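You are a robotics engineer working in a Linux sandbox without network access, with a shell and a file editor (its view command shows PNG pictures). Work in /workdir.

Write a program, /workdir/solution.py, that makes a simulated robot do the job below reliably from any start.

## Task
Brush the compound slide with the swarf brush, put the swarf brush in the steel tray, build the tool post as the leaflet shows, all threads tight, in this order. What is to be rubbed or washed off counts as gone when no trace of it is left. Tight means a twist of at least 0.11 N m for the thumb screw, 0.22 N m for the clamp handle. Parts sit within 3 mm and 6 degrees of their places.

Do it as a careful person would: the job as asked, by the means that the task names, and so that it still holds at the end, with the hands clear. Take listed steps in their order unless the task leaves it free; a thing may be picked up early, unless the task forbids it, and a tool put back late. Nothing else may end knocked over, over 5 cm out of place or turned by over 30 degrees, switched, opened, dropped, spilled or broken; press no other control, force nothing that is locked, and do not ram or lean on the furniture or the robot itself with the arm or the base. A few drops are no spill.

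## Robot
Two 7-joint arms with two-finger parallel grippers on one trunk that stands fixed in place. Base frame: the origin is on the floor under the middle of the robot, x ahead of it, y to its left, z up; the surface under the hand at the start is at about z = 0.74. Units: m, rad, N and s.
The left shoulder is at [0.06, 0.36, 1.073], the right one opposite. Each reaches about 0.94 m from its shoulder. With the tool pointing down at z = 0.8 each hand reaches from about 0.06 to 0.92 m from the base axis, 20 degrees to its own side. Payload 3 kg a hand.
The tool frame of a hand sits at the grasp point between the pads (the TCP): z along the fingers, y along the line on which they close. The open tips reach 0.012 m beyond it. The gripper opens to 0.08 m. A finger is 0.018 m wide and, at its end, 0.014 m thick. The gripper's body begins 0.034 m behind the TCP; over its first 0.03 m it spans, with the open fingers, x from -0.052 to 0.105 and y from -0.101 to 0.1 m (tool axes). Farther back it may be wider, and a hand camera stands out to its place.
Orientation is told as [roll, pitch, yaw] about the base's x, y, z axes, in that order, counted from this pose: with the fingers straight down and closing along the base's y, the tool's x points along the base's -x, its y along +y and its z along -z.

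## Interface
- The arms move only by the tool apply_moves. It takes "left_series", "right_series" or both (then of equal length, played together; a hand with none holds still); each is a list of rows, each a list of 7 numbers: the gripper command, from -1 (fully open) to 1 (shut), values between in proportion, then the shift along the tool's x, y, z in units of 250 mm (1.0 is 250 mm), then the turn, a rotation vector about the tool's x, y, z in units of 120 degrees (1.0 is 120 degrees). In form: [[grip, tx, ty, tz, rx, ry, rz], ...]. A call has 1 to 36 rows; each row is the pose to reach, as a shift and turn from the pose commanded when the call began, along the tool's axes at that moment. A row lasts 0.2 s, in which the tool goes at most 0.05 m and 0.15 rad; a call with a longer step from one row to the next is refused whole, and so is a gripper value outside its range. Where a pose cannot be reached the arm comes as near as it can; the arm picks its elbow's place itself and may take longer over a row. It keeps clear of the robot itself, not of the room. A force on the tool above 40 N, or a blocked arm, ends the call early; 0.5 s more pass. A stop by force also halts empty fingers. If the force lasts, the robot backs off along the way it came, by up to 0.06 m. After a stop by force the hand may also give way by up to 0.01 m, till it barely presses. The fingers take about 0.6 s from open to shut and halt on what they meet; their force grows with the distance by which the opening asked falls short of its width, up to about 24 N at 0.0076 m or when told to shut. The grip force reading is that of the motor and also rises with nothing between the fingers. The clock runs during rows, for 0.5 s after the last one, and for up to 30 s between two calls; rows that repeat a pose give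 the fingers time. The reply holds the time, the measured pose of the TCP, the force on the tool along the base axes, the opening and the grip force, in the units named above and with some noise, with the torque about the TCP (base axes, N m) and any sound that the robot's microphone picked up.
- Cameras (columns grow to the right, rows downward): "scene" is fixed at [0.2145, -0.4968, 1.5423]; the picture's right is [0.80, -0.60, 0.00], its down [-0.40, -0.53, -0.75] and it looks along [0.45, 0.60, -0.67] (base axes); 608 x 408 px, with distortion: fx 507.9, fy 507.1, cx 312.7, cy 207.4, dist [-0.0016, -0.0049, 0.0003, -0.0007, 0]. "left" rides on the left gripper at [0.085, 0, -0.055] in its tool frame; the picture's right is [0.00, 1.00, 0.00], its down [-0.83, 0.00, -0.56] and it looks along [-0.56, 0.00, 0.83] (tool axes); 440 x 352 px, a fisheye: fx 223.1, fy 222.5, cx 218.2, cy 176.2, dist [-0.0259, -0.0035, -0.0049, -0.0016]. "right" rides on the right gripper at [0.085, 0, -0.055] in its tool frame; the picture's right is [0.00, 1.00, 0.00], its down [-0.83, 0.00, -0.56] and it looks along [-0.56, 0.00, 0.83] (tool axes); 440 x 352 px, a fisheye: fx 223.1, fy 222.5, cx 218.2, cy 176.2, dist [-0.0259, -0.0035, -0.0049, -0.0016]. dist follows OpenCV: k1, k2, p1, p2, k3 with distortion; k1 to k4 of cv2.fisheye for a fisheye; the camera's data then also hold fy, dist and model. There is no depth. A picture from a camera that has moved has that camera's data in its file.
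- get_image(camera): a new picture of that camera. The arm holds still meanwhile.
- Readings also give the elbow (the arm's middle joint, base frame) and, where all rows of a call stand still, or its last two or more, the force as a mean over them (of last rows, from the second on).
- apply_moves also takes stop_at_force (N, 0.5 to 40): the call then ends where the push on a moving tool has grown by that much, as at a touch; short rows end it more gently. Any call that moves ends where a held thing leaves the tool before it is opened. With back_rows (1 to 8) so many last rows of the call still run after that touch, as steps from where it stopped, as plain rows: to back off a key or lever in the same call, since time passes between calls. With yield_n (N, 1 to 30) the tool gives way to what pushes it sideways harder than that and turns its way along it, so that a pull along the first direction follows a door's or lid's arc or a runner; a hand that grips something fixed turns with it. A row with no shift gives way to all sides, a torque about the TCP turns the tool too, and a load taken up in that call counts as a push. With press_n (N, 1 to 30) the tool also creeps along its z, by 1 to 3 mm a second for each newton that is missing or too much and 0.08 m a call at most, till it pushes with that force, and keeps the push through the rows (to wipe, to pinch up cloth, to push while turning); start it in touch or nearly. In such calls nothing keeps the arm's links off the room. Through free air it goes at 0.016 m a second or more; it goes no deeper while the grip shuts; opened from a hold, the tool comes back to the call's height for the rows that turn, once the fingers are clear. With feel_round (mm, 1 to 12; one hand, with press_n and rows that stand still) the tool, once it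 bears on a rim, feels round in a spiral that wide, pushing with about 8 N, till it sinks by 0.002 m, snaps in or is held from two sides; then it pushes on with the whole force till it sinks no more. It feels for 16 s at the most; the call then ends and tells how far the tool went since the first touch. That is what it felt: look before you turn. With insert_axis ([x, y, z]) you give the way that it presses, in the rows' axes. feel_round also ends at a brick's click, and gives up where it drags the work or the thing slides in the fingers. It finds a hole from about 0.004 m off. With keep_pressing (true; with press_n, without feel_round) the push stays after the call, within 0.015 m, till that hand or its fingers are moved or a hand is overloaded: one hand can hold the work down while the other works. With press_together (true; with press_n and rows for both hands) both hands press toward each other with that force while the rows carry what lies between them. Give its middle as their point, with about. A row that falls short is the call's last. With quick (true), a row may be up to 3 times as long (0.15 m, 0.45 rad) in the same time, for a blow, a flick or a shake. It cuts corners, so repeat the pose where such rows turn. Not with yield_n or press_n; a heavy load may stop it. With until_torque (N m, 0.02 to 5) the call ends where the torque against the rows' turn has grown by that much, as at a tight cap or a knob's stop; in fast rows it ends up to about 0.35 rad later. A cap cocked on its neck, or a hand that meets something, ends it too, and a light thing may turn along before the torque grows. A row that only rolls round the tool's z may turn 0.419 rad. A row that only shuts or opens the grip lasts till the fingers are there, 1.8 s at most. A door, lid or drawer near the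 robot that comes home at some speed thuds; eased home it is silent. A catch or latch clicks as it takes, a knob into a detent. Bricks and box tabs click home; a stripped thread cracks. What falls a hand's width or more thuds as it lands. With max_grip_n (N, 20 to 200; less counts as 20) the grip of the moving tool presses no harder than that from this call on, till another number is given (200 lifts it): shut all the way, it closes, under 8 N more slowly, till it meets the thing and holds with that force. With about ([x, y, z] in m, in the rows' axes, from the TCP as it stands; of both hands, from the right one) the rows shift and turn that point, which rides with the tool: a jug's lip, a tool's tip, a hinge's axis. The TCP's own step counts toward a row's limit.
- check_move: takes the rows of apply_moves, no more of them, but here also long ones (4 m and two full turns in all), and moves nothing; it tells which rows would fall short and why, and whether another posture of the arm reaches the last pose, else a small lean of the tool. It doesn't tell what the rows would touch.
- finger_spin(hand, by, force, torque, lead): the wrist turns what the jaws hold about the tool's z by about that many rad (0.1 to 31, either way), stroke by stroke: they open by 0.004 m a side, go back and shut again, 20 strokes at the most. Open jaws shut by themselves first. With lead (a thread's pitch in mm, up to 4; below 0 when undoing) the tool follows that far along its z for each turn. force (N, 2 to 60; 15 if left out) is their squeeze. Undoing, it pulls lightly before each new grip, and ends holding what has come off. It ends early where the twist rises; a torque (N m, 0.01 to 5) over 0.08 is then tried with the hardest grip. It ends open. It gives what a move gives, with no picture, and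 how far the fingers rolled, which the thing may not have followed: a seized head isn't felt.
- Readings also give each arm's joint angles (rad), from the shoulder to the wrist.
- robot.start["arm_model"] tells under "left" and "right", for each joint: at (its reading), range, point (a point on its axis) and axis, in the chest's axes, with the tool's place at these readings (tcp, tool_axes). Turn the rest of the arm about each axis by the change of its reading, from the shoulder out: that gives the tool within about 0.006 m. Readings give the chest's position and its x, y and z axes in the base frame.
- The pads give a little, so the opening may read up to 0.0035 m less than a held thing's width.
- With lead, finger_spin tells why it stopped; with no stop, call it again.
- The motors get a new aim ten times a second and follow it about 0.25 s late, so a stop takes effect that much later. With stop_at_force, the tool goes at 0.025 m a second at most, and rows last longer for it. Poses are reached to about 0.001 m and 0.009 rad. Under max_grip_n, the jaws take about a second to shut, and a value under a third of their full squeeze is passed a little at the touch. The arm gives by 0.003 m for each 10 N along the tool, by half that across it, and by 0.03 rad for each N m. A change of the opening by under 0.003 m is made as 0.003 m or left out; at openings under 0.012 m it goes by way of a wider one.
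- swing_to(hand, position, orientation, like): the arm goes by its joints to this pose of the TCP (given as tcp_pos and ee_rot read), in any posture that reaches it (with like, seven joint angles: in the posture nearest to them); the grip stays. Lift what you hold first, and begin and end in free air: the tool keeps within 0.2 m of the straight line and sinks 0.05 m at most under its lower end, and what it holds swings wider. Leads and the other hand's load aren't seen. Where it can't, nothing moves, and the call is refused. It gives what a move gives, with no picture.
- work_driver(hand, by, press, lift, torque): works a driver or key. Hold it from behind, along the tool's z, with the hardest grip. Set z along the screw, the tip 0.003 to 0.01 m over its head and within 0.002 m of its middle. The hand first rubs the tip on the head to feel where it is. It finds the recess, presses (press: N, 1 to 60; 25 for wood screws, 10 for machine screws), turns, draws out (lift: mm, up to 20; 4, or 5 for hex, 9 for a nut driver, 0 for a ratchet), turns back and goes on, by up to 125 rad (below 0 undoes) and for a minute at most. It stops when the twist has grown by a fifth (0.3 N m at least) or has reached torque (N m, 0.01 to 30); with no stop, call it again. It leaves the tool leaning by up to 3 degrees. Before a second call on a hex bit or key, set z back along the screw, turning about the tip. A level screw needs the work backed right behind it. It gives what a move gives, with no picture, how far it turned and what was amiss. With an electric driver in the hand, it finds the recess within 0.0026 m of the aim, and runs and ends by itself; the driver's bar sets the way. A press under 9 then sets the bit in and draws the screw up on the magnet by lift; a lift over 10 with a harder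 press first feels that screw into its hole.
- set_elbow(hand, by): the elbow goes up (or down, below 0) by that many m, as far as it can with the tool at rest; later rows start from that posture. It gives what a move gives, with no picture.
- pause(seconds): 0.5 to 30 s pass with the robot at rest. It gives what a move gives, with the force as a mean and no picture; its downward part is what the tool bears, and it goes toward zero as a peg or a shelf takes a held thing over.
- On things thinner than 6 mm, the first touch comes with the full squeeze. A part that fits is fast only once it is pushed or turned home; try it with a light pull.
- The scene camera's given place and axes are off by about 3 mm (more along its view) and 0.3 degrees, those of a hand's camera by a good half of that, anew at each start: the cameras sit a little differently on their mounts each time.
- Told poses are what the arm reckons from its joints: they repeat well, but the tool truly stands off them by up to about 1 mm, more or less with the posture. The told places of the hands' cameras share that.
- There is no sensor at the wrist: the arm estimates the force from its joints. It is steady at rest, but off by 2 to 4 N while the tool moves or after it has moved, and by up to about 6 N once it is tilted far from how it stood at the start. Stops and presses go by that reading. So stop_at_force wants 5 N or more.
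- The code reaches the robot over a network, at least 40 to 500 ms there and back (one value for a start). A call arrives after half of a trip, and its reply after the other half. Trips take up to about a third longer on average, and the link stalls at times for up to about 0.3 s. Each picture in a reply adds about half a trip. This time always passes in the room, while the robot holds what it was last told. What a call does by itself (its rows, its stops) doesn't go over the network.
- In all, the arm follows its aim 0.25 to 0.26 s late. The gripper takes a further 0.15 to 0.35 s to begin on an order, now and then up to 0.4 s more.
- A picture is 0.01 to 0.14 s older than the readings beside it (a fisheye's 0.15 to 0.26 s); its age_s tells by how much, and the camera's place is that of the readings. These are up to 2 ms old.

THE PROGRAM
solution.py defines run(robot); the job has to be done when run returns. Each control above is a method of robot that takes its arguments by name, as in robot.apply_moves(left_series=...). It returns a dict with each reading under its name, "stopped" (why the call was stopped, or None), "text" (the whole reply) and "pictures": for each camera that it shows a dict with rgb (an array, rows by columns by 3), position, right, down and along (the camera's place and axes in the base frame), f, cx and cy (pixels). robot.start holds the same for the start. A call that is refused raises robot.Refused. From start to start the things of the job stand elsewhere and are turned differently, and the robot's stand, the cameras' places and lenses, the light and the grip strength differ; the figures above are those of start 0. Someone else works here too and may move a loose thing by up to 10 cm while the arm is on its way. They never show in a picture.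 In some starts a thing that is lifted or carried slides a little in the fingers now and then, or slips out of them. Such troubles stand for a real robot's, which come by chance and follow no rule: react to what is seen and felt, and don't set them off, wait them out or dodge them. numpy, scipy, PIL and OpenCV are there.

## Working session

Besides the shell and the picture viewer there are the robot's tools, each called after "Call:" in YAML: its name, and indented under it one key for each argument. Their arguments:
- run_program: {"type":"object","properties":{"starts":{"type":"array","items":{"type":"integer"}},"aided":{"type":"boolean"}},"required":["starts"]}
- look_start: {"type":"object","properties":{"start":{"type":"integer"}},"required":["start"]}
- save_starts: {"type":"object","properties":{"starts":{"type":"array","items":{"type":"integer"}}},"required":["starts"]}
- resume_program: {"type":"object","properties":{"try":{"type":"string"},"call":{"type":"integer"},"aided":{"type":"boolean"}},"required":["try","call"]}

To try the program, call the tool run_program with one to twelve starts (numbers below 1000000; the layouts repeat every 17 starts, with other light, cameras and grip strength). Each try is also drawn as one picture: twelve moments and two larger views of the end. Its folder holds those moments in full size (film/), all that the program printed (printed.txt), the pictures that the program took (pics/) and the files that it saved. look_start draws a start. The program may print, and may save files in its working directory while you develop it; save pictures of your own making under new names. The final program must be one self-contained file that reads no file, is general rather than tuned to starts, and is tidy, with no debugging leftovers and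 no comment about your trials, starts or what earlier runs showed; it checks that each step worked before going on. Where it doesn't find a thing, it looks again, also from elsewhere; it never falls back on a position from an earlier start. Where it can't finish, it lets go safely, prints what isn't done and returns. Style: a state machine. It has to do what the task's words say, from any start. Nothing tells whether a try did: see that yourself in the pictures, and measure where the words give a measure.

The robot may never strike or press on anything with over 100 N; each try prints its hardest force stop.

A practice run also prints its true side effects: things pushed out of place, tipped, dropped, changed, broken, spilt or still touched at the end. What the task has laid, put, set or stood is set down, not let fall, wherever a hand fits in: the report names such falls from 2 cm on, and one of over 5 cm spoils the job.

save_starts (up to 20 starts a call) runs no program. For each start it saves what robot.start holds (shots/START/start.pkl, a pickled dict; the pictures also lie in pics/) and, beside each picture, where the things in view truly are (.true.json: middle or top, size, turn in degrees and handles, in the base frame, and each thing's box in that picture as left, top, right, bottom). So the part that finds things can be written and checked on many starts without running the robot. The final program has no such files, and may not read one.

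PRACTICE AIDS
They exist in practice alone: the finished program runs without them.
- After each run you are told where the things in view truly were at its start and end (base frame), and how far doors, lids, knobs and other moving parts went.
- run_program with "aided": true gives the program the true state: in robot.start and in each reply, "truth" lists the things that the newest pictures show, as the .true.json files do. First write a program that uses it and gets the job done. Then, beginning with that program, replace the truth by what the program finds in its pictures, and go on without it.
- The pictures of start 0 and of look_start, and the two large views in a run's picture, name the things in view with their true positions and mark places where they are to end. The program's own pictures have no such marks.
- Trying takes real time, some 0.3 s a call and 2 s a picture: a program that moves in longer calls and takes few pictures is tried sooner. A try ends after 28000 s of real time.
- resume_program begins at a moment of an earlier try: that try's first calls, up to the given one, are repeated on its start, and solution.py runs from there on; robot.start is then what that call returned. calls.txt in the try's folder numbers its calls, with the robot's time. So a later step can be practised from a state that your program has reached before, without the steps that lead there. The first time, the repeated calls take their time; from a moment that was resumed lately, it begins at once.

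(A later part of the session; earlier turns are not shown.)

Call:
run_program:
  starts: [34,35,36,38]
  aided: true

```text
start 34: the program ran to its end; ended at 2380 s after 950 calls; force stops 0; side effects: none; picture: runs/031_start34/film.png
truly, at the start (base frame, m): swarf brush middle [0.66, 0.3, 0.768], turned -90.0 degrees; compound slide middle [0.77, 0.074, 0.803], turned -90.0 degrees; post tray top [0.745, 0.437, 0.759], turned -90.0 degrees; index pin middle [0.626, -0.073, 0.765], turned -56.0 degrees; centre sleeve middle [0.771, -0.24, 0.776], turned 130.0 degrees; tool turret middle [0.853, 0.29, 0.776], turned -174.0 degrees; blue turning tool middle [0.783, 0.347, 0.768], turned -90.0 degrees; red turning tool middle [0.782, -0.085, 0.768], turned 90.0 degrees; thrust washer middle [0.66, -0.143, 0.764], turned -90.0 degrees; spacing collar middle [0.66, -0.232, 0.762], turned -120.0 degrees; thumb screw middle [0.871, -0.027, 0.762], turned -71.0 degrees; thumb screw middle [0.599, -0.172, 0.756], turned 123.0 degrees; thumb screw middle [0.628, 0.019, 0.762], turned 149.0 degrees; thumb screw middle [0.749, 0.269, 0.762], turned 117.0 degrees; clamp handle middle [0.8, -0.16, 0.781], turned 0.0 degrees; green brush bristles middle [0.66, 0.199, 0.769], turned to 0.6 degrees (shut 0.0, open 50.0)
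truly, at the end (base frame, m): swarf brush middle [0.717, 0.436, 0.766], turned 1.0 degrees; compound slide middle [0.77, 0.074, 0.803], turned -90.0 degrees; post tray top [0.745, 0.437, 0.759], turned -90.0 degrees; tool turret middle [0.771, 0.134, 0.802], turned 180.0 degrees; blue turning tool middle [0.774, 0.157, 0.798], turned -90.0 degrees; red turning tool middle [0.768, 0.111, 0.798], turned 89.0 degrees; spacing collar middle [0.771, 0.135, 0.834], turned -76.0 degrees; thumb screw middle [0.749, 0.157, 0.825], turned 177.0 degrees; thumb screw middle [0.748, 0.112, 0.825], turned -174.0 degrees; thumb screw middle [0.793, 0.111, 0.825], turned 85.0 degrees; thumb screw middle [0.794, 0.156, 0.825], turned 47.0 degrees; clamp handle middle [0.795, 0.157, 0.868], turned 43.0 degrees; steel tray middle [0.745, 0.437, 0.764], turned -90.0 degrees
truly, parts that move: green brush bristles turns from 0 (shut) to 50 (open) degrees: 0.6 at the start, -18.5 to 0.6 on the way, 0.5 at the end
fit: a move was refused: row 1 steps farther than a row can; nothing moved
fit: a move was refused: row 1 steps farther than a row can; nothing moved
fit: the red tool does not go into its slot
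The job is done.

start 35: the program ran to its end; ended at 2085 s after 952 calls; force stops 1, the hardest at 40 N; side effects: none; picture: runs/031_start35/film.png
truly, at the start (base frame, m): swarf brush middle [0.66, 0.3, 0.768], turned -90.0 degrees; compound slide middle [0.77, 0.074, 0.803], turned -90.0 degrees; post tray top [0.745, 0.437, 0.759], turned -90.0 degrees; index pin middle [0.836, -0.02, 0.765], turned -174.0 degrees; centre sleeve middle [0.723, -0.223, 0.776], turned -140.0 degrees; tool turret middle [0.776, 0.229, 0.776], turned -3.0 degrees; blue turning tool middle [0.783, 0.347, 0.768], turned -90.0 degrees; red turning tool middle [0.782, -0.085, 0.768], turned 90.0 degrees; thrust washer middle [0.66, -0.143, 0.764], turned -90.0 degrees; spacing collar middle [0.633, 0.066, 0.762], turned -155.0 degrees; thumb screw middle [0.687, -0.037, 0.762], turned 168.0 degrees; thumb screw middle [0.599, 0.236, 0.756], turned 173.0 degrees; thumb screw middle [0.588, -0.055, 0.761], turned 149.0 degrees; thumb screw middle [0.65, -0.264, 0.761], turned 166.0 degrees; clamp handle middle [0.8, -0.16, 0.781], turned 0.0 degrees
truly, at the end (base frame, m): swarf brush middle [0.716, 0.436, 0.766], turned 0.0 degrees; compound slide middle [0.77, 0.074, 0.803], turned -90.0 degrees; post tray top [0.745, 0.437, 0.759], turned -90.0 degrees; tool turret middle [0.77, 0.135, 0.802], turned -1.0 degrees; blue turning tool middle [0.773, 0.158, 0.798], turned -92.0 degrees; red turning tool middle [0.768, 0.112, 0.798], turned 90.0 degrees; spacing collar middle [0.771, 0.135, 0.834], turned -169.0 degrees; thumb screw middle [0.748, 0.158, 0.825], turned 167.0 degrees; thumb screw middle [0.747, 0.113, 0.825], turned 73.0 degrees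; thumb screw middle [0.792, 0.112, 0.825], turned 116.0 degrees; thumb screw middle [0.793, 0.157, 0.825], turned -171.0 degrees; clamp handle middle [0.802, 0.143, 0.868], turned 14.0 degrees; steel tray middle [0.745, 0.437, 0.764], turned -90.0 degrees
truly, parts that move: green brush bristles turns from 0 (shut) to 50 (open) degrees: 0.6 at the start, -18.3 to 0.6 on the way, 0.5 at the end
fit: a move was refused: row 1 steps farther than a row can; nothing moved
fit: the thumb screw is no longer where it was
screw_down: the left arm was held up: stopped in row 2 (left hand): the force on the tool passed its limit at 40 N (the readings are from after the stop); the commanded pose is now the measured one
fit: the spacing collar does not go down to its place
The job is done.

start 36: the program ran to its end; ended at 1995 s after 851 calls; force stops 0; side effects: none; picture: runs/031_start36/film.png
truly, at the start (base frame, m): swarf brush middle [0.66, 0.25, 0.768], turned -90.0 degrees; compound slide middle [0.77, 0.024, 0.803], turned -90.0 degrees; post tray top [0.745, 0.387, 0.759], turned -90.0 degrees; index pin middle [0.594, 0.004, 0.744], turned 93.0 degrees; centre sleeve middle [0.686, -0.04, 0.776], turned 49.0 degrees; tool turret middle [0.738, 0.215, 0.776], turned -154.0 degrees; blue turning tool middle [0.783, 0.297, 0.768], turned -90.0 degrees; red turning tool middle [0.782, -0.135, 0.768], turned 90.0 degrees; thrust washer middle [0.66, -0.193, 0.764], turned -90.0 degrees; spacing collar middle [0.611, -0.209, 0.762], turned 166.0 degrees; thumb screw middle [0.599, -0.158, 0.756], turned -152.0 degrees; thumb screw middle [0.711, -0.301, 0.756], turned -65.0 degrees; thumb screw middle [0.632, -0.249, 0.762], turned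 -136.0 degrees; thumb screw middle [0.721, -0.189, 0.762], turned 3.0 degrees; clamp handle middle [0.8, -0.21, 0.781], turned 0.0 degrees
truly, at the end (base frame, m): swarf brush middle [0.717, 0.387, 0.766], turned 0.0 degrees; compound slide middle [0.77, 0.024, 0.803], turned -90.0 degrees; post tray top [0.745, 0.387, 0.759], turned -90.0 degrees; tool turret middle [0.77, 0.084, 0.802], turned 179.0 degrees; blue turning tool middle [0.773, 0.107, 0.798], turned -91.0 degrees; red turning tool middle [0.768, 0.062, 0.798], turned 90.0 degrees; spacing collar middle [0.77, 0.084, 0.834], turned -109.0 degrees; thumb screw middle [0.747, 0.062, 0.825], turned -135.0 degrees; thumb screw middle [0.748, 0.107, 0.825], turned 159.0 degrees; thumb screw middle [0.792, 0.062, 0.825], turned -121.0 degrees; clamp handle middle [0.8, 0.099, 0.868], turned 25.0 degrees; steel tray middle [0.745, 0.387, 0.764], turned -90.0 degrees
truly, parts that move: green brush bristles turns from 0 (shut) to 50 (open) degrees: 0.6 at the start, -17.6 to 0.6 on the way, 0.5 at the end
secure: a move was refused: row 1 steps farther than a row can; nothing moved
fit: a move was refused: row 1 steps farther than a row can; nothing moved
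The job is done.

start 38: the program ran to its end; ended at 2072 s after 929 calls; force stops 0; side effects: none; picture: runs/031_start38/film.png
truly, at the start (base frame, m): swarf brush middle [0.66, 0.3, 0.768], turned -90.0 degrees; compound slide middle [0.77, 0.074, 0.803], turned -90.0 degrees; post tray top [0.745, 0.437, 0.759], turned -90.0 degrees; index pin middle [0.607, -0.069, 0.765], turned -82.0 degrees; centre sleeve middle [0.762, -0.231, 0.776], turned 25.0 degrees; tool turret middle [0.828, 0.268, 0.776], turned 60.0 degrees; blue turning tool middle [0.783, 0.347, 0.768], turned -90.0 degrees; red turning tool middle [0.782, -0.085, 0.768], turned 90.0 degrees; thrust washer middle [0.66, -0.143, 0.764], turned -90.0 degrees; spacing collar middle [0.876, -0.15, 0.762], turned -64.0 degrees; thumb screw middle [0.611, -0.167, 0.761], turned 165.0 degrees; thumb screw middle [0.6, -0.103, 0.756], turned -169.0 degrees; thumb screw middle [0.715, 0.255, 0.762], turned -90.0 degrees; thumb screw middle [0.59, 0.12, 0.747], turned 147.0 degrees; clamp handle middle [0.8, -0.16, 0.781], turned 0.0 degrees
truly, at the end (base frame, m): swarf brush middle [0.718, 0.437, 0.766], turned 0.0 degrees; compound slide middle [0.77, 0.074, 0.803], turned -90.0 degrees; post tray top [0.745, 0.437, 0.759], turned -90.0 degrees; tool turret middle [0.77, 0.134, 0.802], turned 90.0 degrees; blue turning tool middle [0.774, 0.158, 0.798], turned -91.0 degrees; red turning tool middle [0.768, 0.112, 0.798], turned 91.0 degrees; spacing collar middle [0.771, 0.135, 0.834], turned -30.0 degrees; thumb screw middle [0.748, 0.157, 0.825], turned 90.0 degrees; thumb screw middle [0.793, 0.157, 0.825], turned -123.0 degrees; thumb screw middle [0.792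, 0.112, 0.825], turned 135.0 degrees; thumb screw middle [0.747, 0.112, 0.825], turned 69.0 degrees; clamp handle middle [0.803, 0.14, 0.868], turned 10.0 degrees; steel tray middle [0.745, 0.437, 0.764], turned -90.0 degrees
truly, parts that move: green brush bristles turns from 0 (shut) to 50 (open) degrees: 0.6 at the start, -24.7 to 0.6 on the way, 0.5 at the end
fit: the left arm was held up: stopped in row 6 (left hand): the held thing left the tool; the commanded pose is now the measured one
fit: the left arm was held up: stopped in row 17 (left hand): the held thing left the tool; the commanded pose is now the measured one
fit: the left arm was held up: stopped in row 5 (left hand): the held thing left the tool; the commanded pose is now the measured one
fit: the left arm was held up: stopped in row 5 (left hand): the held thing left the tool; the commanded pose is now the measured one
The job is done.
```

View /workdir/runs/031_start34/film.png

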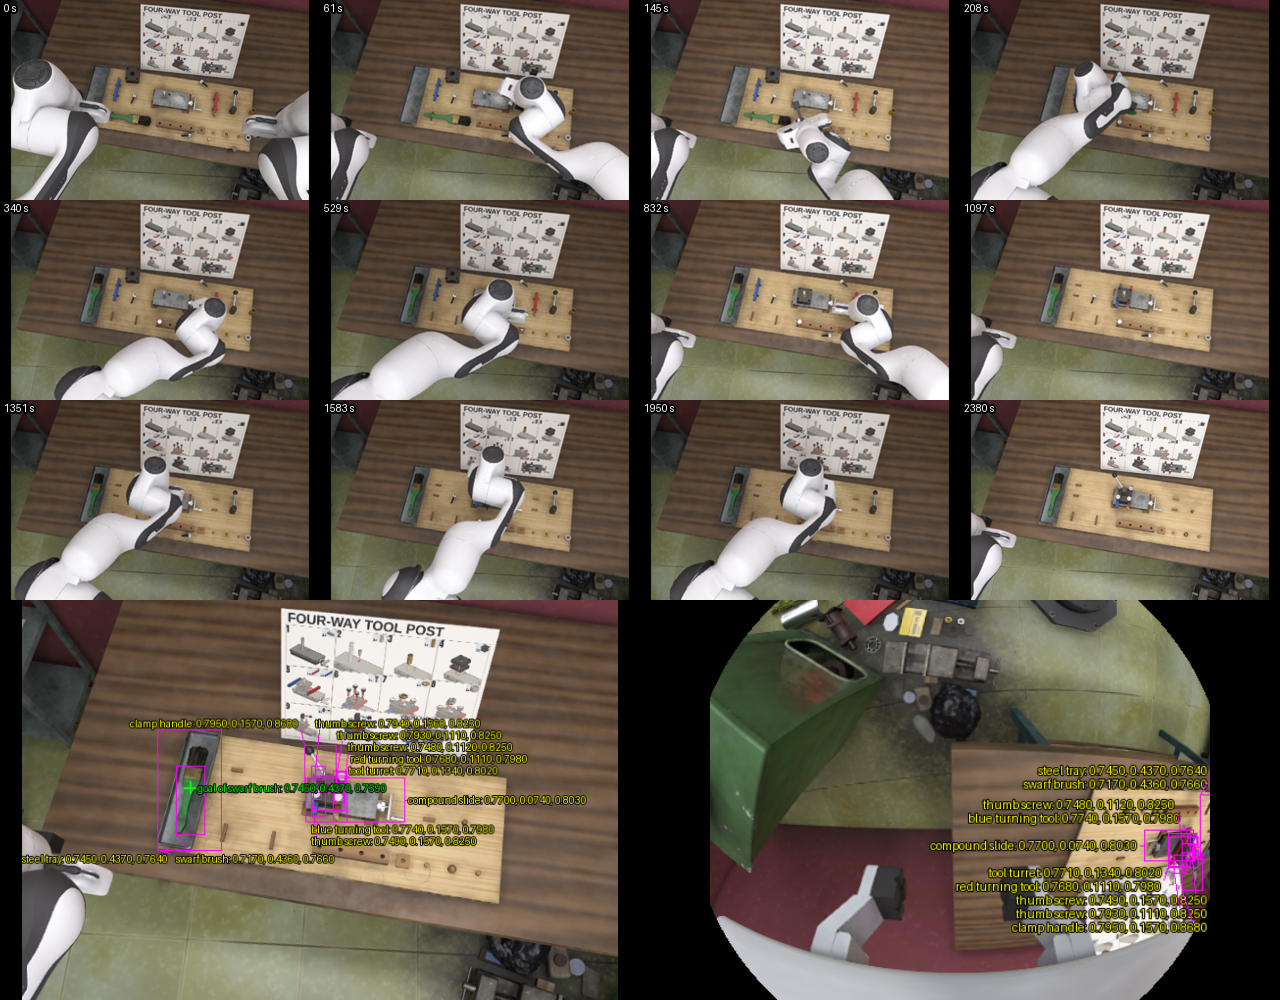

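```bash
cd /workdir; cat /tmp/plan_a.txt; for r in 34 35 36 38; do echo == $r; grep -n -E "SETBACK|====|END" runs/031_start$r/log.txt | cut -c1-150 | awk '{printf "%s; ", $0} END {print ""}' | sed 's/====//g' | cut -c1-2200; done
```

```text
{'swarf brush': 803, 'index pin': 576, 'centre sleeve': 1139, 'tool turret': 294, 'red tool': 672, 'blue tool': 672, 'thumb screw': 719, 'thrust washer': 126, 'spacing collar': 857, 'clamp handle': 3614} 4.921755790710449
L6 41s bru:l13/18 bru:l2/0 pin:r30/30>F>l12/12 sle:l30/30 tur:l12/12 red:l12/12 blu:l13/12 scr:r8/5>F>l20/60[90@0,4] scr:l20/60[30@20,4] scr:l28/52[90@30,2] scr:r49/60[90@0,2] was:l8/5 col:l53/37 han:l34/37[l36]
L13 72s bru:l13/18 bru:l1/0 pin:l0/0 sle:r30/30 tur:l6/12 red:r12/12 blu:l12/12 scr:l21/60[90@0,2] scr:r28/52[90@5,2] scr:l2/5w44>F>l28/52[90@0,2] scr:r25/25AWK1.6>F>r28/52[90@0,2] was:l14/12 col:r20/20 han:r37/60[l18]
L15 66s bru:l12/18 bru:l1/0 pin:r0/0>S>l0/0 sle:r30/30 tur:l0/0 red:r5/5 blu:l12/12 scr:r10/10>F>r20/60[90@0,2] scr:r20/60[90@5,2] scr:l5/5>F>l20/60[90@0,2] scr:l11/37[90@0,2] was:l13/12 col:r20/20 han:r32/60[l18]
L12 82s bru:l21/10 bru:l1/0 pin:r20/20(0,3) sle:l0/0 tur:l12/12 red:r12/12 blu:l12/12 scr:r21/60[90@0,2] scr:r21/60[90@20,2] scr:r51/60[90@0,2] scr:r20/60[90@0,2] was:r10/12 col:l45/45(1,4) han:r17/20[l27]
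L14 96s bru:l13/18 bru:l1/0 pin:l0/0 sle:r30/30 tur:l0/0 red:r12/12 blu:l0/0 scr:r10/5w44>F>l28/52[90@0,2] scr:l11/10>F>l28/52[90@0,2] scr:l15/45[90@0,2] scr:l43/37AWK0.4[90@0,2] was:l3/0 col:r45/45(1,4) han:r26/30[l9]
L8 53s bru:l12/18 bru:l2/0 pin:l20/20(0,3) sle:l31/60 tur:l0/0 red:r12/12 blu:l0/0 scr:r30/52[90@0,2] scr:r36/45AWK1.8[90@0,2] scr:l20/60[90@0,2] scr:l4/45[90@0,2] was:l4/0 col:l0/0 han:r26/30[l9]
L9 43s bru:l20/10 bru:l1/0 pin:r20/20(0,3) sle:r12/12 tur:l0/0 red:r12/12 blu:l12/12 scr:l20/60[90@0,2] scr:r21/60AWK1.9[75@20,2] scr:r29/52[90@0,2] scr:l18/10>F>l20/60[90@0,2] was:r9/12 col:r38/12 han:r17/20[l27]
L16 41s bru:l12/18 bru:l1/0 pin:l20/20(1,3) sle:l0/0 tur:l0/0 red:r12/12 blu:l0/0 scr:r11/10>F>r20/60[90@0,2] scr:r20/60[90@0,2] scr:l15/10>F>l28/52[90@0,2] scr:r20/60[90@0,2] was:l3/0 col:r30/30 han:r26/30[l9]
== 34
1:[0 0s]  ORIENT  real 0s; 3:[0 0s]  SURVEY index pin real 0s; 9:[31 70s]  SECURE index pin real 120s; 28:[57 156s]  BRUSH index pin real 204s; 56:[90 258s]  STOW index pin real 357s; 65:[98 278s]  FIT index pin real 385s; 84:[119 328s] SETBACK a move was refused: row 1 steps farther than a row can; nothing moved; 85:[119 328s]  RECOVER index pin real 444s; 92:[128 350s]  SURVEY index pin real 479s; 128:[162 430s]  FIT index pin real 548s; 147:[185 495s] SETBACK a move was refused: row 1 steps farther than a row can; nothing moved; 148:[185 495s]  RECOVER index pin real 614s; 155:[194 516s]  SURVEY index pin real 646s; 189:[226 587s]  FIT index pin real 710s; 212:[254 660s]  FIT centre sleeve real 793s; 231:[280 730s]  FIT tool turret real 878s; 249:[305 796s]  FIT red tool real 973s; 264:[326 846s] SETBACK the red tool does not go into its slot; 265:[326 846s]  RECOVER red tool real 1028s; 273:[336 870s]  SURVEY red tool real 1076s; 301:[368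 942s]  FIT red tool real 1136s; 322:[393 1000s]  FIT blue tool real 1203s; 338:[416 1049s]  ALIGN thumb screw real 1260s; 343:[423 1066s]  FIT thumb screw real 1273s; 378:[480 1248s]  SCREW_DOWN thumb screw real 1473s; 425:[528 1368s]  ALIGN thumb screw real 1783s; 430:[535 1381s]  FIT thumb screw real 1795s; 459:[578 1483s]  SCREW_DOWN thumb screw real 1921s; 506:[624 1594s]  FIT thumb screw real 2244s; 537:[669 1699s]  SCREW_DOWN thumb screw real 2372s; 584:[715 1810s]  FIT thumb screw real 2669s; 601:[737 1859s]  SCREW_DOWN thumb screw real 2728s; 648:[783 1970s]  ALIGN thrust washer real 3040s; 658:[807 2020s]  FIT thrust washer real 3092s; 675:[829 2071s]  FIT spacing collar real 3173s; 692:[851 2121s]  FIT clamp handle real 3235s; 709:[875 2188s]  CLAMP clamp handle real 3320s; 771:[940 2358s]  INSPECT  real 3705s; 786:[947 2372s]  FINISH  real 3719s; 787:[948 2380s] END real 3724s; 
== 35
1:[0 0s]  ORIENT  real 0s; 3:[0 0s]  SURVEY index pin real 1s; 9:[31 60s]  SECURE index pin real 117s; 22:[53 132s]  BRUSH index pin real 184s; 52:[86 216s]  STOW index pin real 315s; 61:[94 234s]  FIT index pin real 339s; 80:[116 285s] SETBACK a move was refused: row 1 steps farther than a row can; nothing moved; 81:[116 285s]  RECOVER index pin real 395s; 88:[125 303s]  SURVEY index pin real 419s; 122:[157 364s]  FIT index pin real 474s; 141:[186 426s]  FIT centre sleeve real 537s; 158:[210 484s]  FIT tool turret real 610s; 175:[235 540s]  FIT red tool real 681s; 191:[259 586s]  FIT blue tool real 736s; 207:[283 634s]  ALIGN thumb screw real 792s; 212:[290 645s]  FIT thumb screw real 803s; 231:[315 695s]  SCREW_DOWN thumb screw real 861s; 281:[364 800s]  ALIGN thumb screw real 1146s; 286:[371 811s]  FIT thumb screw real 1156s; 300:[403 895s] SETBACK the thumb screw is no longer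 where it was; 301:[403 895s]  RECOVER thumb screw real 1244s; 302:[405 899s]  SURVEY thumb screw real 1247s; 324:[437 958s]  FIT thumb screw real 1299s; 341:[461 1014s]  SCREW_DOWN thumb screw real 1365s; 382:[502 1150s] SETBACK the left arm was held up: stopped in row 2 (left hand): the force on the tool passed its limit at 40 N (the readings are from ; 383:[502 1150s]  RECOVER thumb screw real 1742s; 384:[505 1154s]  SURVEY thumb screw real 1751s; 406:[535 1209s]  SCREW_DOWN thumb screw real 1800s; 419:[549 1241s]  FIT thumb screw real 1840s; 447:[593 1340s]  SCREW_DOWN thumb screw real 1962s; 494:[640 1441s]  FIT thumb screw real 2214s; 511:[662 1480s]  SCREW_DOWN thumb screw real 2266s; 558:[708 1576s]  ALIGN thrust washer real 2528s; 566:[730 1616s]  FIT thrust washer real 2572s; 587:[755 1665s]  FIT spacing collar real 2649s; 604:[779 1722s] SETBACK the spacing collar does not go down to its place; 605:[779 1722s]  RECOVER spacing collar real 2732s; 612:[788 1740s]  SURVEY spacing collar real 2761s; 626:[820 1800s]  FIT spacing collar real 2812s; 645:[844 1849s]  FIT clamp handle real 2880s; 662:[869 1911s]  CLAMP clamp handle real 2961s; 733:[943 2067s]  INSPECT  real 3322s; 748:[950 2078s]  FINISH  real 3334s; 749:[951 2085s] END real 3339s; 
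== 36
1:[0 0s]  ORIENT  real 0s; 3:[0 0s]  SURVEY index pin real 1s; 9:[31 59s]  SECURE index pin real 108s; 22:[53 133s]  SECURE index pin real 178s; 37:[75 177s] SETBACK a move was refused: row 1 steps farther than a row can; nothing moved; 38:[75 177s]  RECOVER index pin real 229s; 47:[89 204s]  SURVEY index pin real 267s; 85:[125 273s]  BRUSH index pin real 331s; 113:[156 364s]  STOW index pin real 469s; 122:[164 382s]  FIT index pin real 493s; 173:[234 556s] SETBACK a move was refused: row 1 steps farther than a row can; nothing moved; 174:[234 556s]  RECOVER index pin real 696s; 185:[247 583s]  SURVEY index pin real 739s; 217:[277 640s]  FIT index pin real 793s; 245:[305 702s]  FIT centre sleeve real 862s; 262:[328 748s]  FIT tool turret real 923s; 279:[351 796s]  FIT red tool real 993s; 295:[375 843s]  FIT blue tool real 1051s; 311:[399 890s]  ALIGN thumb screw real 1105s; 316:[406 901s]  FIT thumb screw real 1115s; 333:[428 948s]  SCREW_DOWN thumb screw real 1175s; 380:[475 1048s]  ALIGN thumb screw real 1455s; 385:[482 1059s]  FIT thumb screw real 1465s; 402:[505 1108s]  SCREW_DOWN thumb screw real 1521s; 449:[552 1258s]  FIT thumb screw real 1926s; 466:[574 1297s]  SCREW_DOWN thumb screw real 1978s; 513:[620 1441s]  FIT thumb screw real 2378s; 532:[645 1492s]  SCREW_DOWN thumb screw real 2444s; 579:[691 1636s]  ALIGN thrust washer real 2832s; 589:[716 1687s]  FIT thrust washer real 2886s; 608:[740 1733s]  FIT spacing collar real 2961s; 625:[762 1777s]  FIT clamp handle real 3016s; 642:[786 1837s]  CLAMP clamp handle real 3096s; 693:[840 1976s]  INSPECT  real 3427s; 708:[847 1988s]  FINISH  real 3439s; 709:[848 1995s] END real 3444s; 
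== 38
1:[0 0s]  ORIENT  real 0s; 3:[0 0s]  SURVEY index pin real 1s; 9:[31 58s]  SECURE index pin real 114s; 24:[53 125s]  SECURE index pin real 175s; 39:[77 181s]  BRUSH index pin real 231s; 68:[109 266s]  STOW index pin real 365s; 77:[117 284s]  FIT index pin real 391s; 96:[144 333s]  FIT centre sleeve real 445s; 115:[170 393s]  FIT tool turret real 519s; 132:[195 449s]  FIT red tool real 593s; 148:[219 494s]  FIT blue tool real 647s; 164:[243 541s]  ALIGN thumb screw real 701s; 169:[250 552s]  FIT thumb screw real 711s; 186:[272 591s]  SCREW_DOWN thumb screw real 758s; 233:[318 683s]  ALIGN thumb screw real 994s; 238:[325 694s]  FIT thumb screw real 1004s; 257:[349 740s]  SCREW_DOWN thumb screw real 1055s; 304:[395 834s]  FIT thumb screw real 1270s; 314:[411 885s] SETBACK the left arm was held up: stopped in row 6 (left hand): the held thing left the tool; the commanded pose is now the measured on; 315:[411 885s]  RECOVER thumb screw real 1330s; 316:[413 889s]  SURVEY thumb screw real 1332s; 334:[443 947s]  FIT thumb screw real 1385s; 351:[467 1001s]  SCREW_DOWN thumb screw real 1445s; 400:[515 1147s]  FIT thumb screw real 1814s; 411:[532 1204s] SETBACK the left arm was held up: stopped in row 17 (left hand): the held thing left the tool; the commanded pose is now the measured ; 412:[532 1204s]  RECOVER thumb screw real 1880s; 413:[534 1207s]  SURVEY thumb screw real 1883s; 433:[568 1270s]  FIT thumb screw real 1942s; 441:[583 1306s] SETBACK the left arm was held up: stopped in row 5 (left hand): the held thing left the tool; the commanded pose is now the measured o; 442:[583 1306s]  RECOVER thumb screw real 1972s; 443:[585 1309s]  SURVEY thumb screw real 1975s; 459:[615 1363s]  FIT thumb screw real 2024s; 476:[639 1422s]  SCREW_DOWN thumb screw real 2089s; 523:[685 1565s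]  ALIGN thrust washer real 2377s; 531:[707 1605s]  FIT thrust washer real 2419s; 540:[721 1628s] SETBACK the left arm was held up: stopped in row 5 (left hand): the held thing left the tool; the commanded pose is now the measured o; 541:[721 1628s]  RECOVER thrust washer real 2441s; 542:[723 1631s]  SURVEY thrust washer real 2443s; 558:[755 1691s]  FIT thrust washer real 2494s; 576:[779 1745s]  FI
```

```bash
cd /workdir; sed -n 65,92p runs/031_start34/log.txt | cut -c1-190; echo ...; sed -n 128,148p runs/031_start34/log.txt | cut -c1-190; echo ...; sed -n 249,272p runs/031_start34/log.txt | cut -c1-190
```

```text
[98 278s] ==== FIT index pin real 385s
[98 278s] pick index pin left cost 3.64 at pick 0.0 flaw 1.71 arrival 1.93 tilt 0.0 grasp [-0.   0.  15.5] [ 0.  0. -1.] 8.0 21.1
[105 293s] confirm index pin 0.59 0.4 [-0.42  0.65 -0.   -0.   -0.   -0.  ]
[105 293s]      truth index pin err [-0.3  0.1  0.5] tilt 0/0 yaw -2/-56.0 z 0.765 
[105 293s] pick index pin left cost 3.64 at pick 0.0 flaw 1.71 arrival 1.93 tilt 0.0 grasp [-0.   0.  15.5] [ 0.  0. -1.] 8.0 21.1
[109 303s] reached  [ 0.39  0.48 -0.07]
[110 305s] grip index pin 6.6 for 8.0 [0.8 0.  0.3]
[111 307s] drop goal 1.96 [789.37 115.56 778.99] tilt 0.02 run 0 lift 0
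[113 311s] hold index pin kept -0.0 slid -0.0 [ 0. -0. -0.] SLID opening 6.6
[113 311s]      truth index pin err [0.  0.9 0.2] tilt 0/1 yaw -45/-54.0 z 0.815 
[113 311s] confirm compound slide 0.66 0.78 [ 0.49  0.36  0.   -0.01  0.   -0.12]
[113 311s]      truth compound slide err [0.6 1.  0.3] tilt 0/0 yaw 90/-90.0 z 0.803 
[115 318s] sank stopped in row 15  [-0.26  0.1  11.42] [ 0.4  1.3 -0.6] 6.6
[115 318s] drop goal 1.92 [789.82 115.88 778.99] tilt 0.02 run 0 lift 0
[117 321s] hold index pin kept 0.39 slid 0.53 [-0.26  0.06 -5.05]  opening 6.6
[117 321s]      truth index pin err [-0.5  0.8  0.4] tilt 0/1 yaw -45/-54.0 z 0.862 
[117 321s] confirm compound slide 0.67 0.85 [-0.3  -0.38  0.   -0.   -0.    0.1 ]
[117 321s]      truth compound slide err [0.4 0.6 0.3] tilt 0/0 yaw 90/-90.0 z 0.803 
[119 328s] sank stopped in row 15  [ 0.3   0.63 11.72] [ 1.4 -0.5  0.4] 6.6
[119 328s] SETBACK a move was refused: row 1 steps farther than a row can; nothing moved
[119 328s] ==== RECOVER index pin real 444s
[121 333s] drop goal 0.0 [659.93 -40.54 765.57] tilt 0.03 run 0 lift 0
[123 336s] hold index pin kept 0.08 slid 0.16 [ 0.01  0.32 -3.13]  opening 6.6
[123 336s]      truth index pin err [0.5 1.  0.3] tilt 0/1 yaw -60/-69.0 z 0.786 
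[125 345s] sank stopped in row 22  [ 0.13  0.47 -0.1 ] [0.8 0.2 1.2] 6.6
[126 345s] hold index pin kept 0.43 slid 0.48 [ 0.   -0.13 -1.92]  opening 6.6
[126 345s]      truth index pin err [ 0.1  1.  -0.5] tilt 0/1 yaw -60/-69.0 z 0.766 
[128 350s] ==== SURVEY index pin real 479s
...
[162 430s] ==== FIT index pin real 548s
[162 430s] pick index pin left cost 3.98 at pick 0.0 flaw 2.05 arrival 1.93 tilt 0.03 grasp [-0.   0.  15.5] [ 0.  0. -1.] 8.0 21.1
[171 459s] confirm index pin 0.61 0.37 [ 0.35  1.49  0.   -0.    0.03  0.16]
[171 459s]      truth index pin err [0.3 1.1 0.6] tilt 0/0 yaw -60/-69.0 z 0.765 
[171 459s] pick index pin left cost 3.98 at pick 0.0 flaw 2.05 arrival 1.93 tilt 0.0 grasp [-0.   0.  15.5] [ 0.  0. -1.] 8.0 21.1
[175 470s] reached  [ 0.32  0.08 -0.03]
[176 471s] grip index pin 6.6 for 8.0 [0.5 0.1 3. ]
[177 474s] drop goal 1.83 [789.53 115.49 778.99] tilt 0.02 run 0 lift 0
[179 477s] hold index pin kept -0.0 slid -0.0 [0. 0. 0.] SLID opening 6.6
[179 477s]      truth index pin err [ 0.9  1.2 -0.2] tilt 0/0 yaw -45/-74.0 z 0.815 
[179 477s] confirm compound slide 0.66 0.77 [ 0.4   0.32  0.   -0.01 -0.   -0.21]
[179 477s]      truth compound slide err [0.6 0.9 0.3] tilt 0/0 yaw 90/-90.0 z 0.803 
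[181 485s] sank stopped in row 16  [ 0.19  0.25 11.08] [-0.3  1.1  0.4] 6.6
[181 485s] drop goal 1.8 [789.86 115.73 778.99] tilt 0.02 run 0 lift 0
[183 487s] hold index pin kept 0.29 slid 0.52 [ 0.11  0.3  -5.  ]  opening 6.6
[183 487s]      truth index pin err [-0.2  1.2 -0.4] tilt 0/1 yaw -45/-75.0 z 0.862 
[183 487s] confirm compound slide 0.67 0.85 [-0.08  0.14 -0.   -0.    0.    0.03]
[183 487s]      truth compound slide err [0.6 1.  0.3] tilt 0/0 yaw 90/-90.0 z 0.803 
[185 495s] sank stopped in row 14  [ 0.45 -0.29 11.56] [ 0.5  0.6 -0.7] 6.6
[185 495s] SETBACK a move was refused: row 1 steps farther than a row can; nothing moved
[185 495s] ==== RECOVER index pin real 614s
...
[305 796s] ==== FIT red tool real 973s
[305 796s] pick red tool right cost 0.68 at pick 0.07 flaw 0.12 arrival 0.43 tilt 11.91 grasp [44.87  0.    8.8 ] [-0.21  0.   -0.98] 12.0 25.1
[308 806s] elbow [ 0.41 -0.48 -0.64  2.3  -0.3   1.26 -0.08] [-0.33 -0.38 -0.    2.31 -0.01  1.22 -0.33]
[309 808s] swung [-0.31 -0.38 -0.01  2.31 -0.01  1.22 -0.32] 0.1
[315 820s] confirm red tool 0.81 0.68 [-0.72 -0.33  0.57 -0.01 -0.03 -0.13]
[315 820s]      truth red tool err [-0.4 -0.9  0.2] tilt 0/0 yaw 180/90.0 z 0.768 
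[315 820s] pick red tool right cost 0.63 at pick 0.07 flaw 0.12 arrival 0.43 tilt 11.95 grasp [44.87  0.    8.8 ] [-0.21  0.   -0.98] 12.0 25.1
[319 830s] reached  [ 0.46 -0.46 -0.07]
[320 832s] grip red tool 11.9 for 12.0 [ 1.   0.4 -0.4]
[321 834s] drop goal 1.16 [769.73 112.04 797.99] tilt 12.02 run 0 lift 0
[323 838s] hold red tool kept 0.12 slid 0.22 [-0.05  0.29  3.37]  opening 11.9
[323 838s]      truth red tool err [-0.2 -0.1  3.9] tilt 0/5 yaw 180/90.0 z 0.839 
[323 838s] confirm tool turret 0.83 0.69 [-0.32 -0.78 -0.   -0.   -0.    0.12]
[323 838s]      truth tool turret err [ 0.5 -0.2 -0. ] tilt 0/0 yaw 90/-180.0 z 0.802 
[326 846s] slid in stopped in row 9 (right hand): the force on the tool changed by as much as was asked; the commanded pose now lies on the row's line, as far along as the tool got [ -0.06 -
[326 846s] SETBACK the red tool does not go into its slot
[326 846s] ==== RECOVER red tool real 1028s
[328 850s] drop goal 2.41 [649.1  291.06 760.91] tilt 11.99 run 0 lift 0
[330 854s] hold red tool kept 0.19 slid 0.42 [-5.36  3.34  4.93] SLID opening 11.9
[330 854s]      truth red tool err [ 3.2  3.  -0.9] tilt 5/5 yaw -135/135.0 z 0.777 
[330 854s] drop goal 0.72 [649.1  291.06 760.91] tilt 16.93 run 0 lift 0
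[332 858s] hold red tool kept 0.08 slid 0.42 [-5.72  2.85  4.93] SLID opening 11.9
[332 858s]      truth red tool err [ 4.   2.9 -0.4] tilt 0/0 yaw -149/121.0 z 0.776 
[334 866s] sank stopped in row 19  [-0.5  -0.34 -0.52] [ 1.   0.1 -2. ] 11.9
```

```bash
cd /workdir; sed -n 341,420p runs/031_start35/log.txt | cut -c1-170 | grep -v -E "confirm|truth"; echo ...; sed -n 587,645p runs/031_start35/log.txt | cut -c1-170 | grep -v -E "confirm (tray|swarf|clamp)|truth (tray|swarf|clamp)"
```

```text
[461 1014s] ==== SCREW_DOWN thumb screw real 1365s
[461 1014s] plan stroke left 1.86 tilt 5.01 run 90 opening 31.1 [-0.26  0.    2.99] 180.0
[465 1023s] reached  [ 0.31 -0.46 -0.39]
[466 1024s] grip thumb screw 16.6 [ 1.2 -0.4  0.7]
[467 1027s] stroke 0.6 90 89.9 torque [ 0.03  0.   -0.14] force [ 1.  -0.7 -0.9]
[468 1031s] grip thumb screw 16.6 [0.4 1.2 0.4]
[469 1035s] stroke 0.6 90 89.78 torque [ 0.04  0.11 -0.08] force [ 1.  -1.  -1.1]
[470 1040s] grip thumb screw 16.6 [ 0.3 -0.7 -0.2]
[471 1042s] stroke 0.6 90 89.86 torque [-0.03  0.23 -0.12] force [-0.9 -1.2  1.8]
[472 1047s] grip thumb screw 16.6 [ 0.9 -0.2 -0.1]
[473 1050s] stroke 0.6 90 90.11 torque [-0.14 -0.07  0.03] force [ 0.2 -1.1 -0.7]
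[474 1054s] grip thumb screw 16.6 [ 0.7 -0.1 -0.2]
[475 1057s] stroke 0.6 90 90.19 torque [-0.01  0.09  0.04] force [ 0.2 -1.  -1.2]
[476 1061s] grip thumb screw 16.8 [ 0.1 -1.6 -0.7]
[477 1064s] stroke 0.6 90 89.91 torque [ 0.01 -0.03 -0.15] force [ 0.3 -0.5 -0.7]
[478 1068s] grip thumb screw 16.8 [ 1.  -0.9 -2.6]
[479 1071s] stroke 0.6 90 89.95 torque [ 0.01  0.16 -0.07] force [ 1.6 -1.7 -0.1]
[480 1075s] grip thumb screw 16.8 [ 1.2  0.4 -0.4]
[481 1078s] stroke 0.6 90 89.84 torque [ 0.05  0.21 -0.01] force [ 1.3 -2.4 -1.4]
[482 1082s] grip thumb screw 16.8 [ 0.2 -0.6 -1. ]
[483 1086s] stroke 0.6 90 89.95 torque [ 0.03  0.09 -0.1 ] force [ 0.  -0.1 -0.2]
[484 1090s] grip thumb screw 16.8 [ 0.   0.2 -1.2]
[485 1094s] stroke 0.6 90 90.13 torque [ 0.05  0.2  -0.25] force [ 1.2 -1.3  0.2]
[486 1098s] grip thumb screw 16.8 [ 0.7 -0.4 -0.3]
[487 1101s] stroke 0.6 90 90.14 torque [ 0.02 -0.01 -0.12] force [ 0.3 -0.6 -0.7]
[488 1105s] grip thumb screw 16.8 [0.9 0.2 0.1]
[489 1108s] stroke 0.6 90 90.36 torque [-0.04  0.09 -0.13] force [-1.3 -0.7  0.2]
[490 1112s] grip thumb screw 16.8 [ 1.6  0.6 -0.9]
[491 1115s] stroke 0.6 90 90.18 torque [-0.01 -0.03 -0.12] force [-3.1 -0.3 -0.8]
[492 1119s] grip thumb screw 16.8 [ 1.  -0.9 -1.2]
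[493 1122s] stroke 0.6 90 90.3 torque [ 0.01  0.13 -0.07] force [ 2.2 -1.6 -0.1]
[494 1127s] grip thumb screw 16.6 [1.6 0.  0.1]
[495 1130s] stroke 0.6 90 90.13 torque [-0.08  0.03 -0.16] force [-0.4 -0.7 -0.3]
[496 1134s] grip thumb screw 16.8 [-0.1  1.4 -0.4]
[497 1137s] stroke 0.6 90 90.19 torque [ 0.2  -0.04 -0.1 ] force [-1.2 -1.4 -0.5]
[498 1141s] grip thumb screw 16.6 [ 0.8  0.1 -1.5]
[499 1144s] stroke 0.6 90 89.8 torque [ 0.04 -0.15  0.14] force [-7.4 -2.5  1.5]
[500 1148s] grip thumb screw 16.6 [ 1.5 -1.6 -0.5]
[501 1149s]    !! stopped in row 2 (left hand): the torque grew by the amount asked; the commanded pose is now the measured one stopped in row 2 (left hand): the torque g
[501 1149s] stroke 0.11 90 0.52 torque [ 0.05 -0.05 -0.03] force [2.2 0.8 0.5]
[502 1150s]    !! stopped in row 2 (left hand): the force on the tool passed its limit at 40 N (the readings are from after the stop); the commanded pose is now the measu
[502 1150s] SETBACK the left arm was held up: stopped in row 2 (left hand): the force on the tool passed its limit at 40 N (the readings are from after the stop); the com
[502 1150s] ==== RECOVER thumb screw real 1742s
[505 1154s] ==== SURVEY thumb screw real 1751s
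[535 1209s] seat thumb screw 0.71 0.24 [-0.15 -0.25  0.53  0.16 -0.43  0.  ]
[535 1209s] found 15 missing []
[535 1209s] ==== SCREW_DOWN thumb screw real 1800s
[535 1209s] plan stroke left 4.27 tilt 5.02 run 90 opening 31.1 [0. 0. 0.] 180.0
[541 1232s] reached  [-0.48  0.04 -0.04]
[542 1233s] grip thumb screw 16.8 [ 0.7  0.7 -1.3]
[543 1234s]    !! stopped in row 2 (left hand): the torque grew by the amount asked; the commanded pose is now the measured one stops so far: 1, the hardest at 40 N | sto
[543 1234s] stroke 0.11 90 0.92 torque [-0.08  0.04 -0.23] force [1.3 1.7 0. ]
[544 1235s] grip thumb screw 16.6 [ 1.2  2.9 -1.4]
[545 1236s]    !! stopped in row 2 (left hand): the torque grew by the amount asked; the commanded pose is now the measured one stops so far: 1, the hardest at 40 N | sto
[545 1236s] stroke 0.11 90 3.5 torque [-0.12 -0.07 -0.16] force [ 2.1  1.3 -0.8]
[549 1241s] seat thumb screw 0.6 0.23 [ 0.    0.12  0.32 -0.04 -0.07 -0.  ]
[549 1241s] ==== FIT thumb screw real 1840s
[549 1241s] pick thumb screw left cost 20.32 at pick 2.34 flaw 4.71 arrival inf tilt 60.0 grasp [-10.39   0.   -25.  ] [0.87 0.   0.5 ] 7.5 20.6
...
[755 1665s] ==== FIT spacing collar real 2649s
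[755 1665s] pick spacing collar right cost 7.49 at pick 1.37 flaw 2.29 arrival 3.76 tilt 45.0 grasp [ 7.42  0.   10.92] [-0.71  0.   -0.71] 24.0 33.2
[765 1687s] confirm spacing collar 0.93 0.69 [ 0.76 -0.23 -0.    0.   -0.   -0.  ]
[765 1687s]      truth spacing collar err [ 0.8 -0.3 -0.2] tilt 0/0 yaw 98/-155.0 z 0.762 
[765 1687s] pick spacing collar right cost 8.85 at pick 2.8 flaw 2.29 arrival 3.76 tilt 45.0 grasp [ 7.42  0.   10.92] [-0.71  0.   -0.71] 24.0 33.2
[769 1698s] reached  [ 0.47 -0.02 -0.02]
[770 1700s] grip spacing collar 22.6 for 24.0 [-1.2  1.1  2.6]
[771 1702s] drop goal 3.92 [770.37 134.57 833.96] tilt 45.0 run 0 lift 0
[773 1705s] hold spacing collar kept 0.5 slid 0.56 [-0.07 -0.37  0.88]  opening 22.6
[773 1705s]      truth spacing collar err [ 0.4 -0.3 -0.3] tilt 0/1 yaw 180/-148.0 z 0.873 
[773 1705s] confirm compound slide 0.72 0.74 [ 0.53  0.18 -0.    0.01  0.   -0.14]
[773 1705s]      truth compound slide err [0.4 0.8 0.2] tilt 0/0 yaw 90/-90.0 z 0.803 
[775 1711s] sank stopped in row 17  [ 0.04 -0.05 13.76] [ 0.5 -0.3  4.3] 22.6
[776 1715s] pushed [ 0.25 -0.35  6.57] [ 0.1 -0.9  6.1]
[777 1717s] sank stopped in row 7 ( [ 0.35 -0.55  6.47] [ 0.7 -0.6  4.7] 22.6
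[778 1720s] pushed [ 0.24 -0.15  6.06] [ 0.6 -1.3  4.1]
[779 1722s] sank stopped in row 6 ( [ 0.14 -0.15  5.76] [ 0.1 -1.1  4. ] 22.6
[779 1722s] SETBACK the spacing collar does not go down to its place
[779 1722s] ==== RECOVER spacing collar real 2732s
[781 1725s] drop goal 1.25 [ 659.62 -197.37  761.83] tilt 44.97 run 0 lift 0
[783 1729s] hold spacing collar kept 0.5 slid 0.68 [-0.56 -0.21  0.21]  opening 22.6
[783 1729s]      truth spacing collar err [ 0.3 -0.8 -0.1] tilt 0/1 yaw 120/152.0 z 0.783 
[785 1736s] sank stopped in row 23  [0.61 0.33 0.08] [ 0.5 -0.3  4.3] 22.6
[786 1736s] hold spacing collar kept 0.58 slid 0.47 [-0.28 -0.2  -0.7 ]  opening 22.6
[786 1736s]      truth spacing collar err [ 0.3 -1.  -0.1] tilt 0/1 yaw 120/152.0 z 0.762 
[788 1740s] ==== SURVEY spacing collar real 2761s
[815 1793s] elbow [-0.3   0.69  0.72  1.62 -0.71  0.81 -2.45] [ 0.29  0.55 -0.    1.66 -0.11  0.68 -2.78]
[816 1795s] swung [ 0.29  0.55  0.    1.66 -0.12  0.68 -2.78] 0.64
[820 1800s] confirm compound slide 0.73 0.44 [-0.7  -0.14 -0.01 -0.    0.01  0.23]
[820 1800s]      truth compound slide err [-0.   0.6  0.2] tilt 0/0 yaw 90/-90.0 z 0.803 
[820 1800s] confirm spacing collar 0.76 0.53 [ 0.31  1.09 -0.   -0.03 -0.01  0.01]
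[820 1800s]      truth spacing collar err [-1.1  0.7 -0.2] tilt 0/0 yaw 120/152.0 z 0.762 
[820 1800s] found 15 missing []
[820 1800s] ==== FIT spacing collar real 2812s
[820 1800s] pick spacing collar left cost 1.83 at pick 0.94 flaw 0.48 arrival 0.38 tilt 12.0 grasp [2.49 0.   8.24] [-0.21  0.   -0.98] 24.0 33.2
[827 1815s] confirm spacing collar 0.87 0.58 [ 0.25 -0.24  0.   -0.    0.    0.02]
[827 1815s]      truth spacing collar err [-0.8  0.5 -0.2] tilt 0/0 yaw 120/152.0 z 0.762 
[827 1815s] pick spacing collar left cost 1.61 at pick 0.72 flaw 0.48 arrival 0.38 tilt 12.0 grasp [2.49 0.   8.24] [-0.21  0.   -0.98] 24.0 37.1
[831 1823s] reached  [-0.06 -0.38  0.35]
[832 1824s] grip spacing collar 22.6 for 24.0 [ 1.4 -0.5  0. ]
[833 1826s] drop goal 1.1 [770.21 134.61 833.95] tilt 11.99 run 0 lift 0
[835 1830s] hold spacing collar kept 0.47 slid 0.49 [ 0.47 -0.01  0.12]  opening 22.6
[835 1830s]      truth spacing collar err [ 0.1 -0.3 -0.3] tilt 0/0 yaw 180/-163.0 z 0.872 
[835 1830s] confirm compound slide 0.63 0.5 [ 0.12 -0.34 -0.    0.01 -0.01 -0.12]
[835 1830s]      truth compound slide err [-0.1  0.3  0.2] tilt 0/0 yaw 90/-90.0 z 0.803 
[837 1837s] sank stopped in row 19  [ 0.13  0.24 13.3 ] [ 0.9  1.1 -0.5] 22.6
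[838 1840s] pushed [0.33 0.04 5.6 ] [1.2 1.4 0.6]
[839 1844s] sank stopped in row 14  [ 0.13  0.04 -0.2 ] [1.5 0.9 0.7] 22.6
[840 1844s] hold spacing collar kept 0.29 slid 0.3 [ 0.42  0.06 -2.91]  opening 22.6
[840 1844s]      truth spacing collar err [-0.6 -0.8 -0.2] tilt 0/0 yaw 180/-163.0 z 0.834 
[844 1849s] seat spacing collar 0.67 0.34 [ 0.18  0.13 -0.66 -0.11  0.22  0.  ]
[844 1849s]      truth spacing collar err [-0.5 -0.6 -0.7] tilt 0/0 yaw 90/-163.0 z 0.834 
[844 1849s] ==== FIT clamp handle real 2880s
```

```bash
cd /workdir; for r in runs/031_start3*; do echo $r; grep -A1 -E "seat index pin" $r/log.txt | cut -c1-150; done; for r in runs/02[5-8]*; do echo $r; grep -A1 -E "seat index pin" $r/log.txt | cut -c1-150; done 2>/dev/null | head -60
```

```text
runs/031_start34
[254 660s] seat index pin 0.63 0.35 [ 0.12  0.12 -0.39 -0.12  0.1   0.  ]
[254 660s]      truth index pin err [ 0.6 -0.2 -0.4] tilt 0/0 yaw 90/-89.0 z 0.779 
runs/031_start35
[181 419s] seat index pin 0.0 0.0 [0. 0. 0. 0. 0. 0.]
[181 419s]      truth index pin err [ 0.4 -0.4 -0.1] tilt 0/0 yaw 90/-97.0 z 0.779 
[186 426s] seat index pin 0.64 0.26 [-0.09  0.19 -0.54 -0.14 -0.14  0.  ]
[186 426s]      truth index pin err [ 0.3 -0.2 -0.6] tilt 0/0 yaw 90/-97.0 z 0.779 
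runs/031_start36
[305 702s] seat index pin 0.35 0.15 [ 0.04  0.03  0.03 -0.01  0.02  0.  ]
[305 702s]      truth index pin err [ 0.3 -0.4 -0. ] tilt 0/0 yaw 90/-90.0 z 0.779 
runs/031_start38
[139 326s] seat index pin 0.0 0.0 [0. 0. 0. 0. 0. 0.]
[139 326s]      truth index pin err [ 0.   0.7 -0. ] tilt 0/0 yaw 90/-75.0 z 0.779 
[144 333s] seat index pin 0.67 0.31 [-0.05  0.2  -0.25 -0.15 -0.09 -0.  ]
[144 333s]      truth index pin err [-0.   0.9 -0.3] tilt 0/0 yaw 90/-75.0 z 0.779 
runs/025_start3
runs/026_start3
runs/027_start0
[114 290s] seat index pin 0.0 0.0 [0. 0. 0. 0. 0. 0.]
[114 290s]      truth index pin err [ 0.4  0.5 -0. ] tilt 0/0 yaw 90/-59.0 z 0.779 
--
[146 357s] seat index pin 0.76 -0.03 [-0.1   0.14 -1.2  -0.09 -0.09 -0.  ]
[146 357s]      truth index pin err [ 0.   0.5 -1.2] tilt 0/0 yaw 90/-59.0 z 0.779 
runs/027_start1
runs/027_start3
[95 256s] seat index pin 0.57 0.26 [ 0.09  0.13 -0.5  -0.13  0.09  0.  ]
[95 256s]      truth index pin err [ 0.1 -0.2 -0.6] tilt 0/0 yaw 90/-149.0 z 0.779 
runs/027_start5
[135 336s] seat index pin 0.75 -0.13 [ 0.    0.07 -0.43 -0.05 -0.01 -0.  ]
[135 336s]      truth index pin err [-0.1  0.9 -0.5] tilt 0/0 yaw 90/128.0 z 0.779 
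runs/028_start0
[78 195s] seat index pin 0.0 0.0 [0. 0. 0. 0. 0. 0.]
[78 195s]      truth index pin err [ 0.5 -0.7 -0. ] tilt 0/0 yaw 90/-57.0 z 0.779 
[83 203s] seat index pin 0.69 0.13 [-0.06  0.15 -1.29 -0.13 -0.08  0.  ]
[83 203s]      truth index pin err [ 0.5 -0.5 -1.3] tilt 0/0 yaw 90/-57.0 z 0.779 
runs/028_start10
[197 427s] seat index pin 0.0 0.0 [0. 0. 0. 0. 0. 0.]
[197 427s]      truth index pin err [-0.5 -1.  -0. ] tilt 0/0 yaw 90/125.0 z 0.779 
[202 435s] seat index pin 0.75 0.24 [-0.07  0.15 -1.32 -0.14 -0.11  0.  ]
[202 435s]      truth index pin err [-0.6 -0.9 -1.4] tilt 0/0 yaw 90/125.0 z 0.779 
runs/028_start12
[74 205s] seat index pin 0.88 0.06 [-0.03  0.16 -0.94 -0.16  0.01 -0.  ]
[74 205s]      truth index pin err [-0.2  0.4 -1. ] tilt 0/0 yaw 90/-61.0 z 0.779 
runs/028_start5
[94 228s] seat index pin 0.71 -0.13 [-0.14  0.   -0.36  0.   -0.13 -0.  ]
[94 228s]      truth index pin err [-0.4  0.8 -0.4] tilt 0/0 yaw 90/128.0 z 0.779 
```

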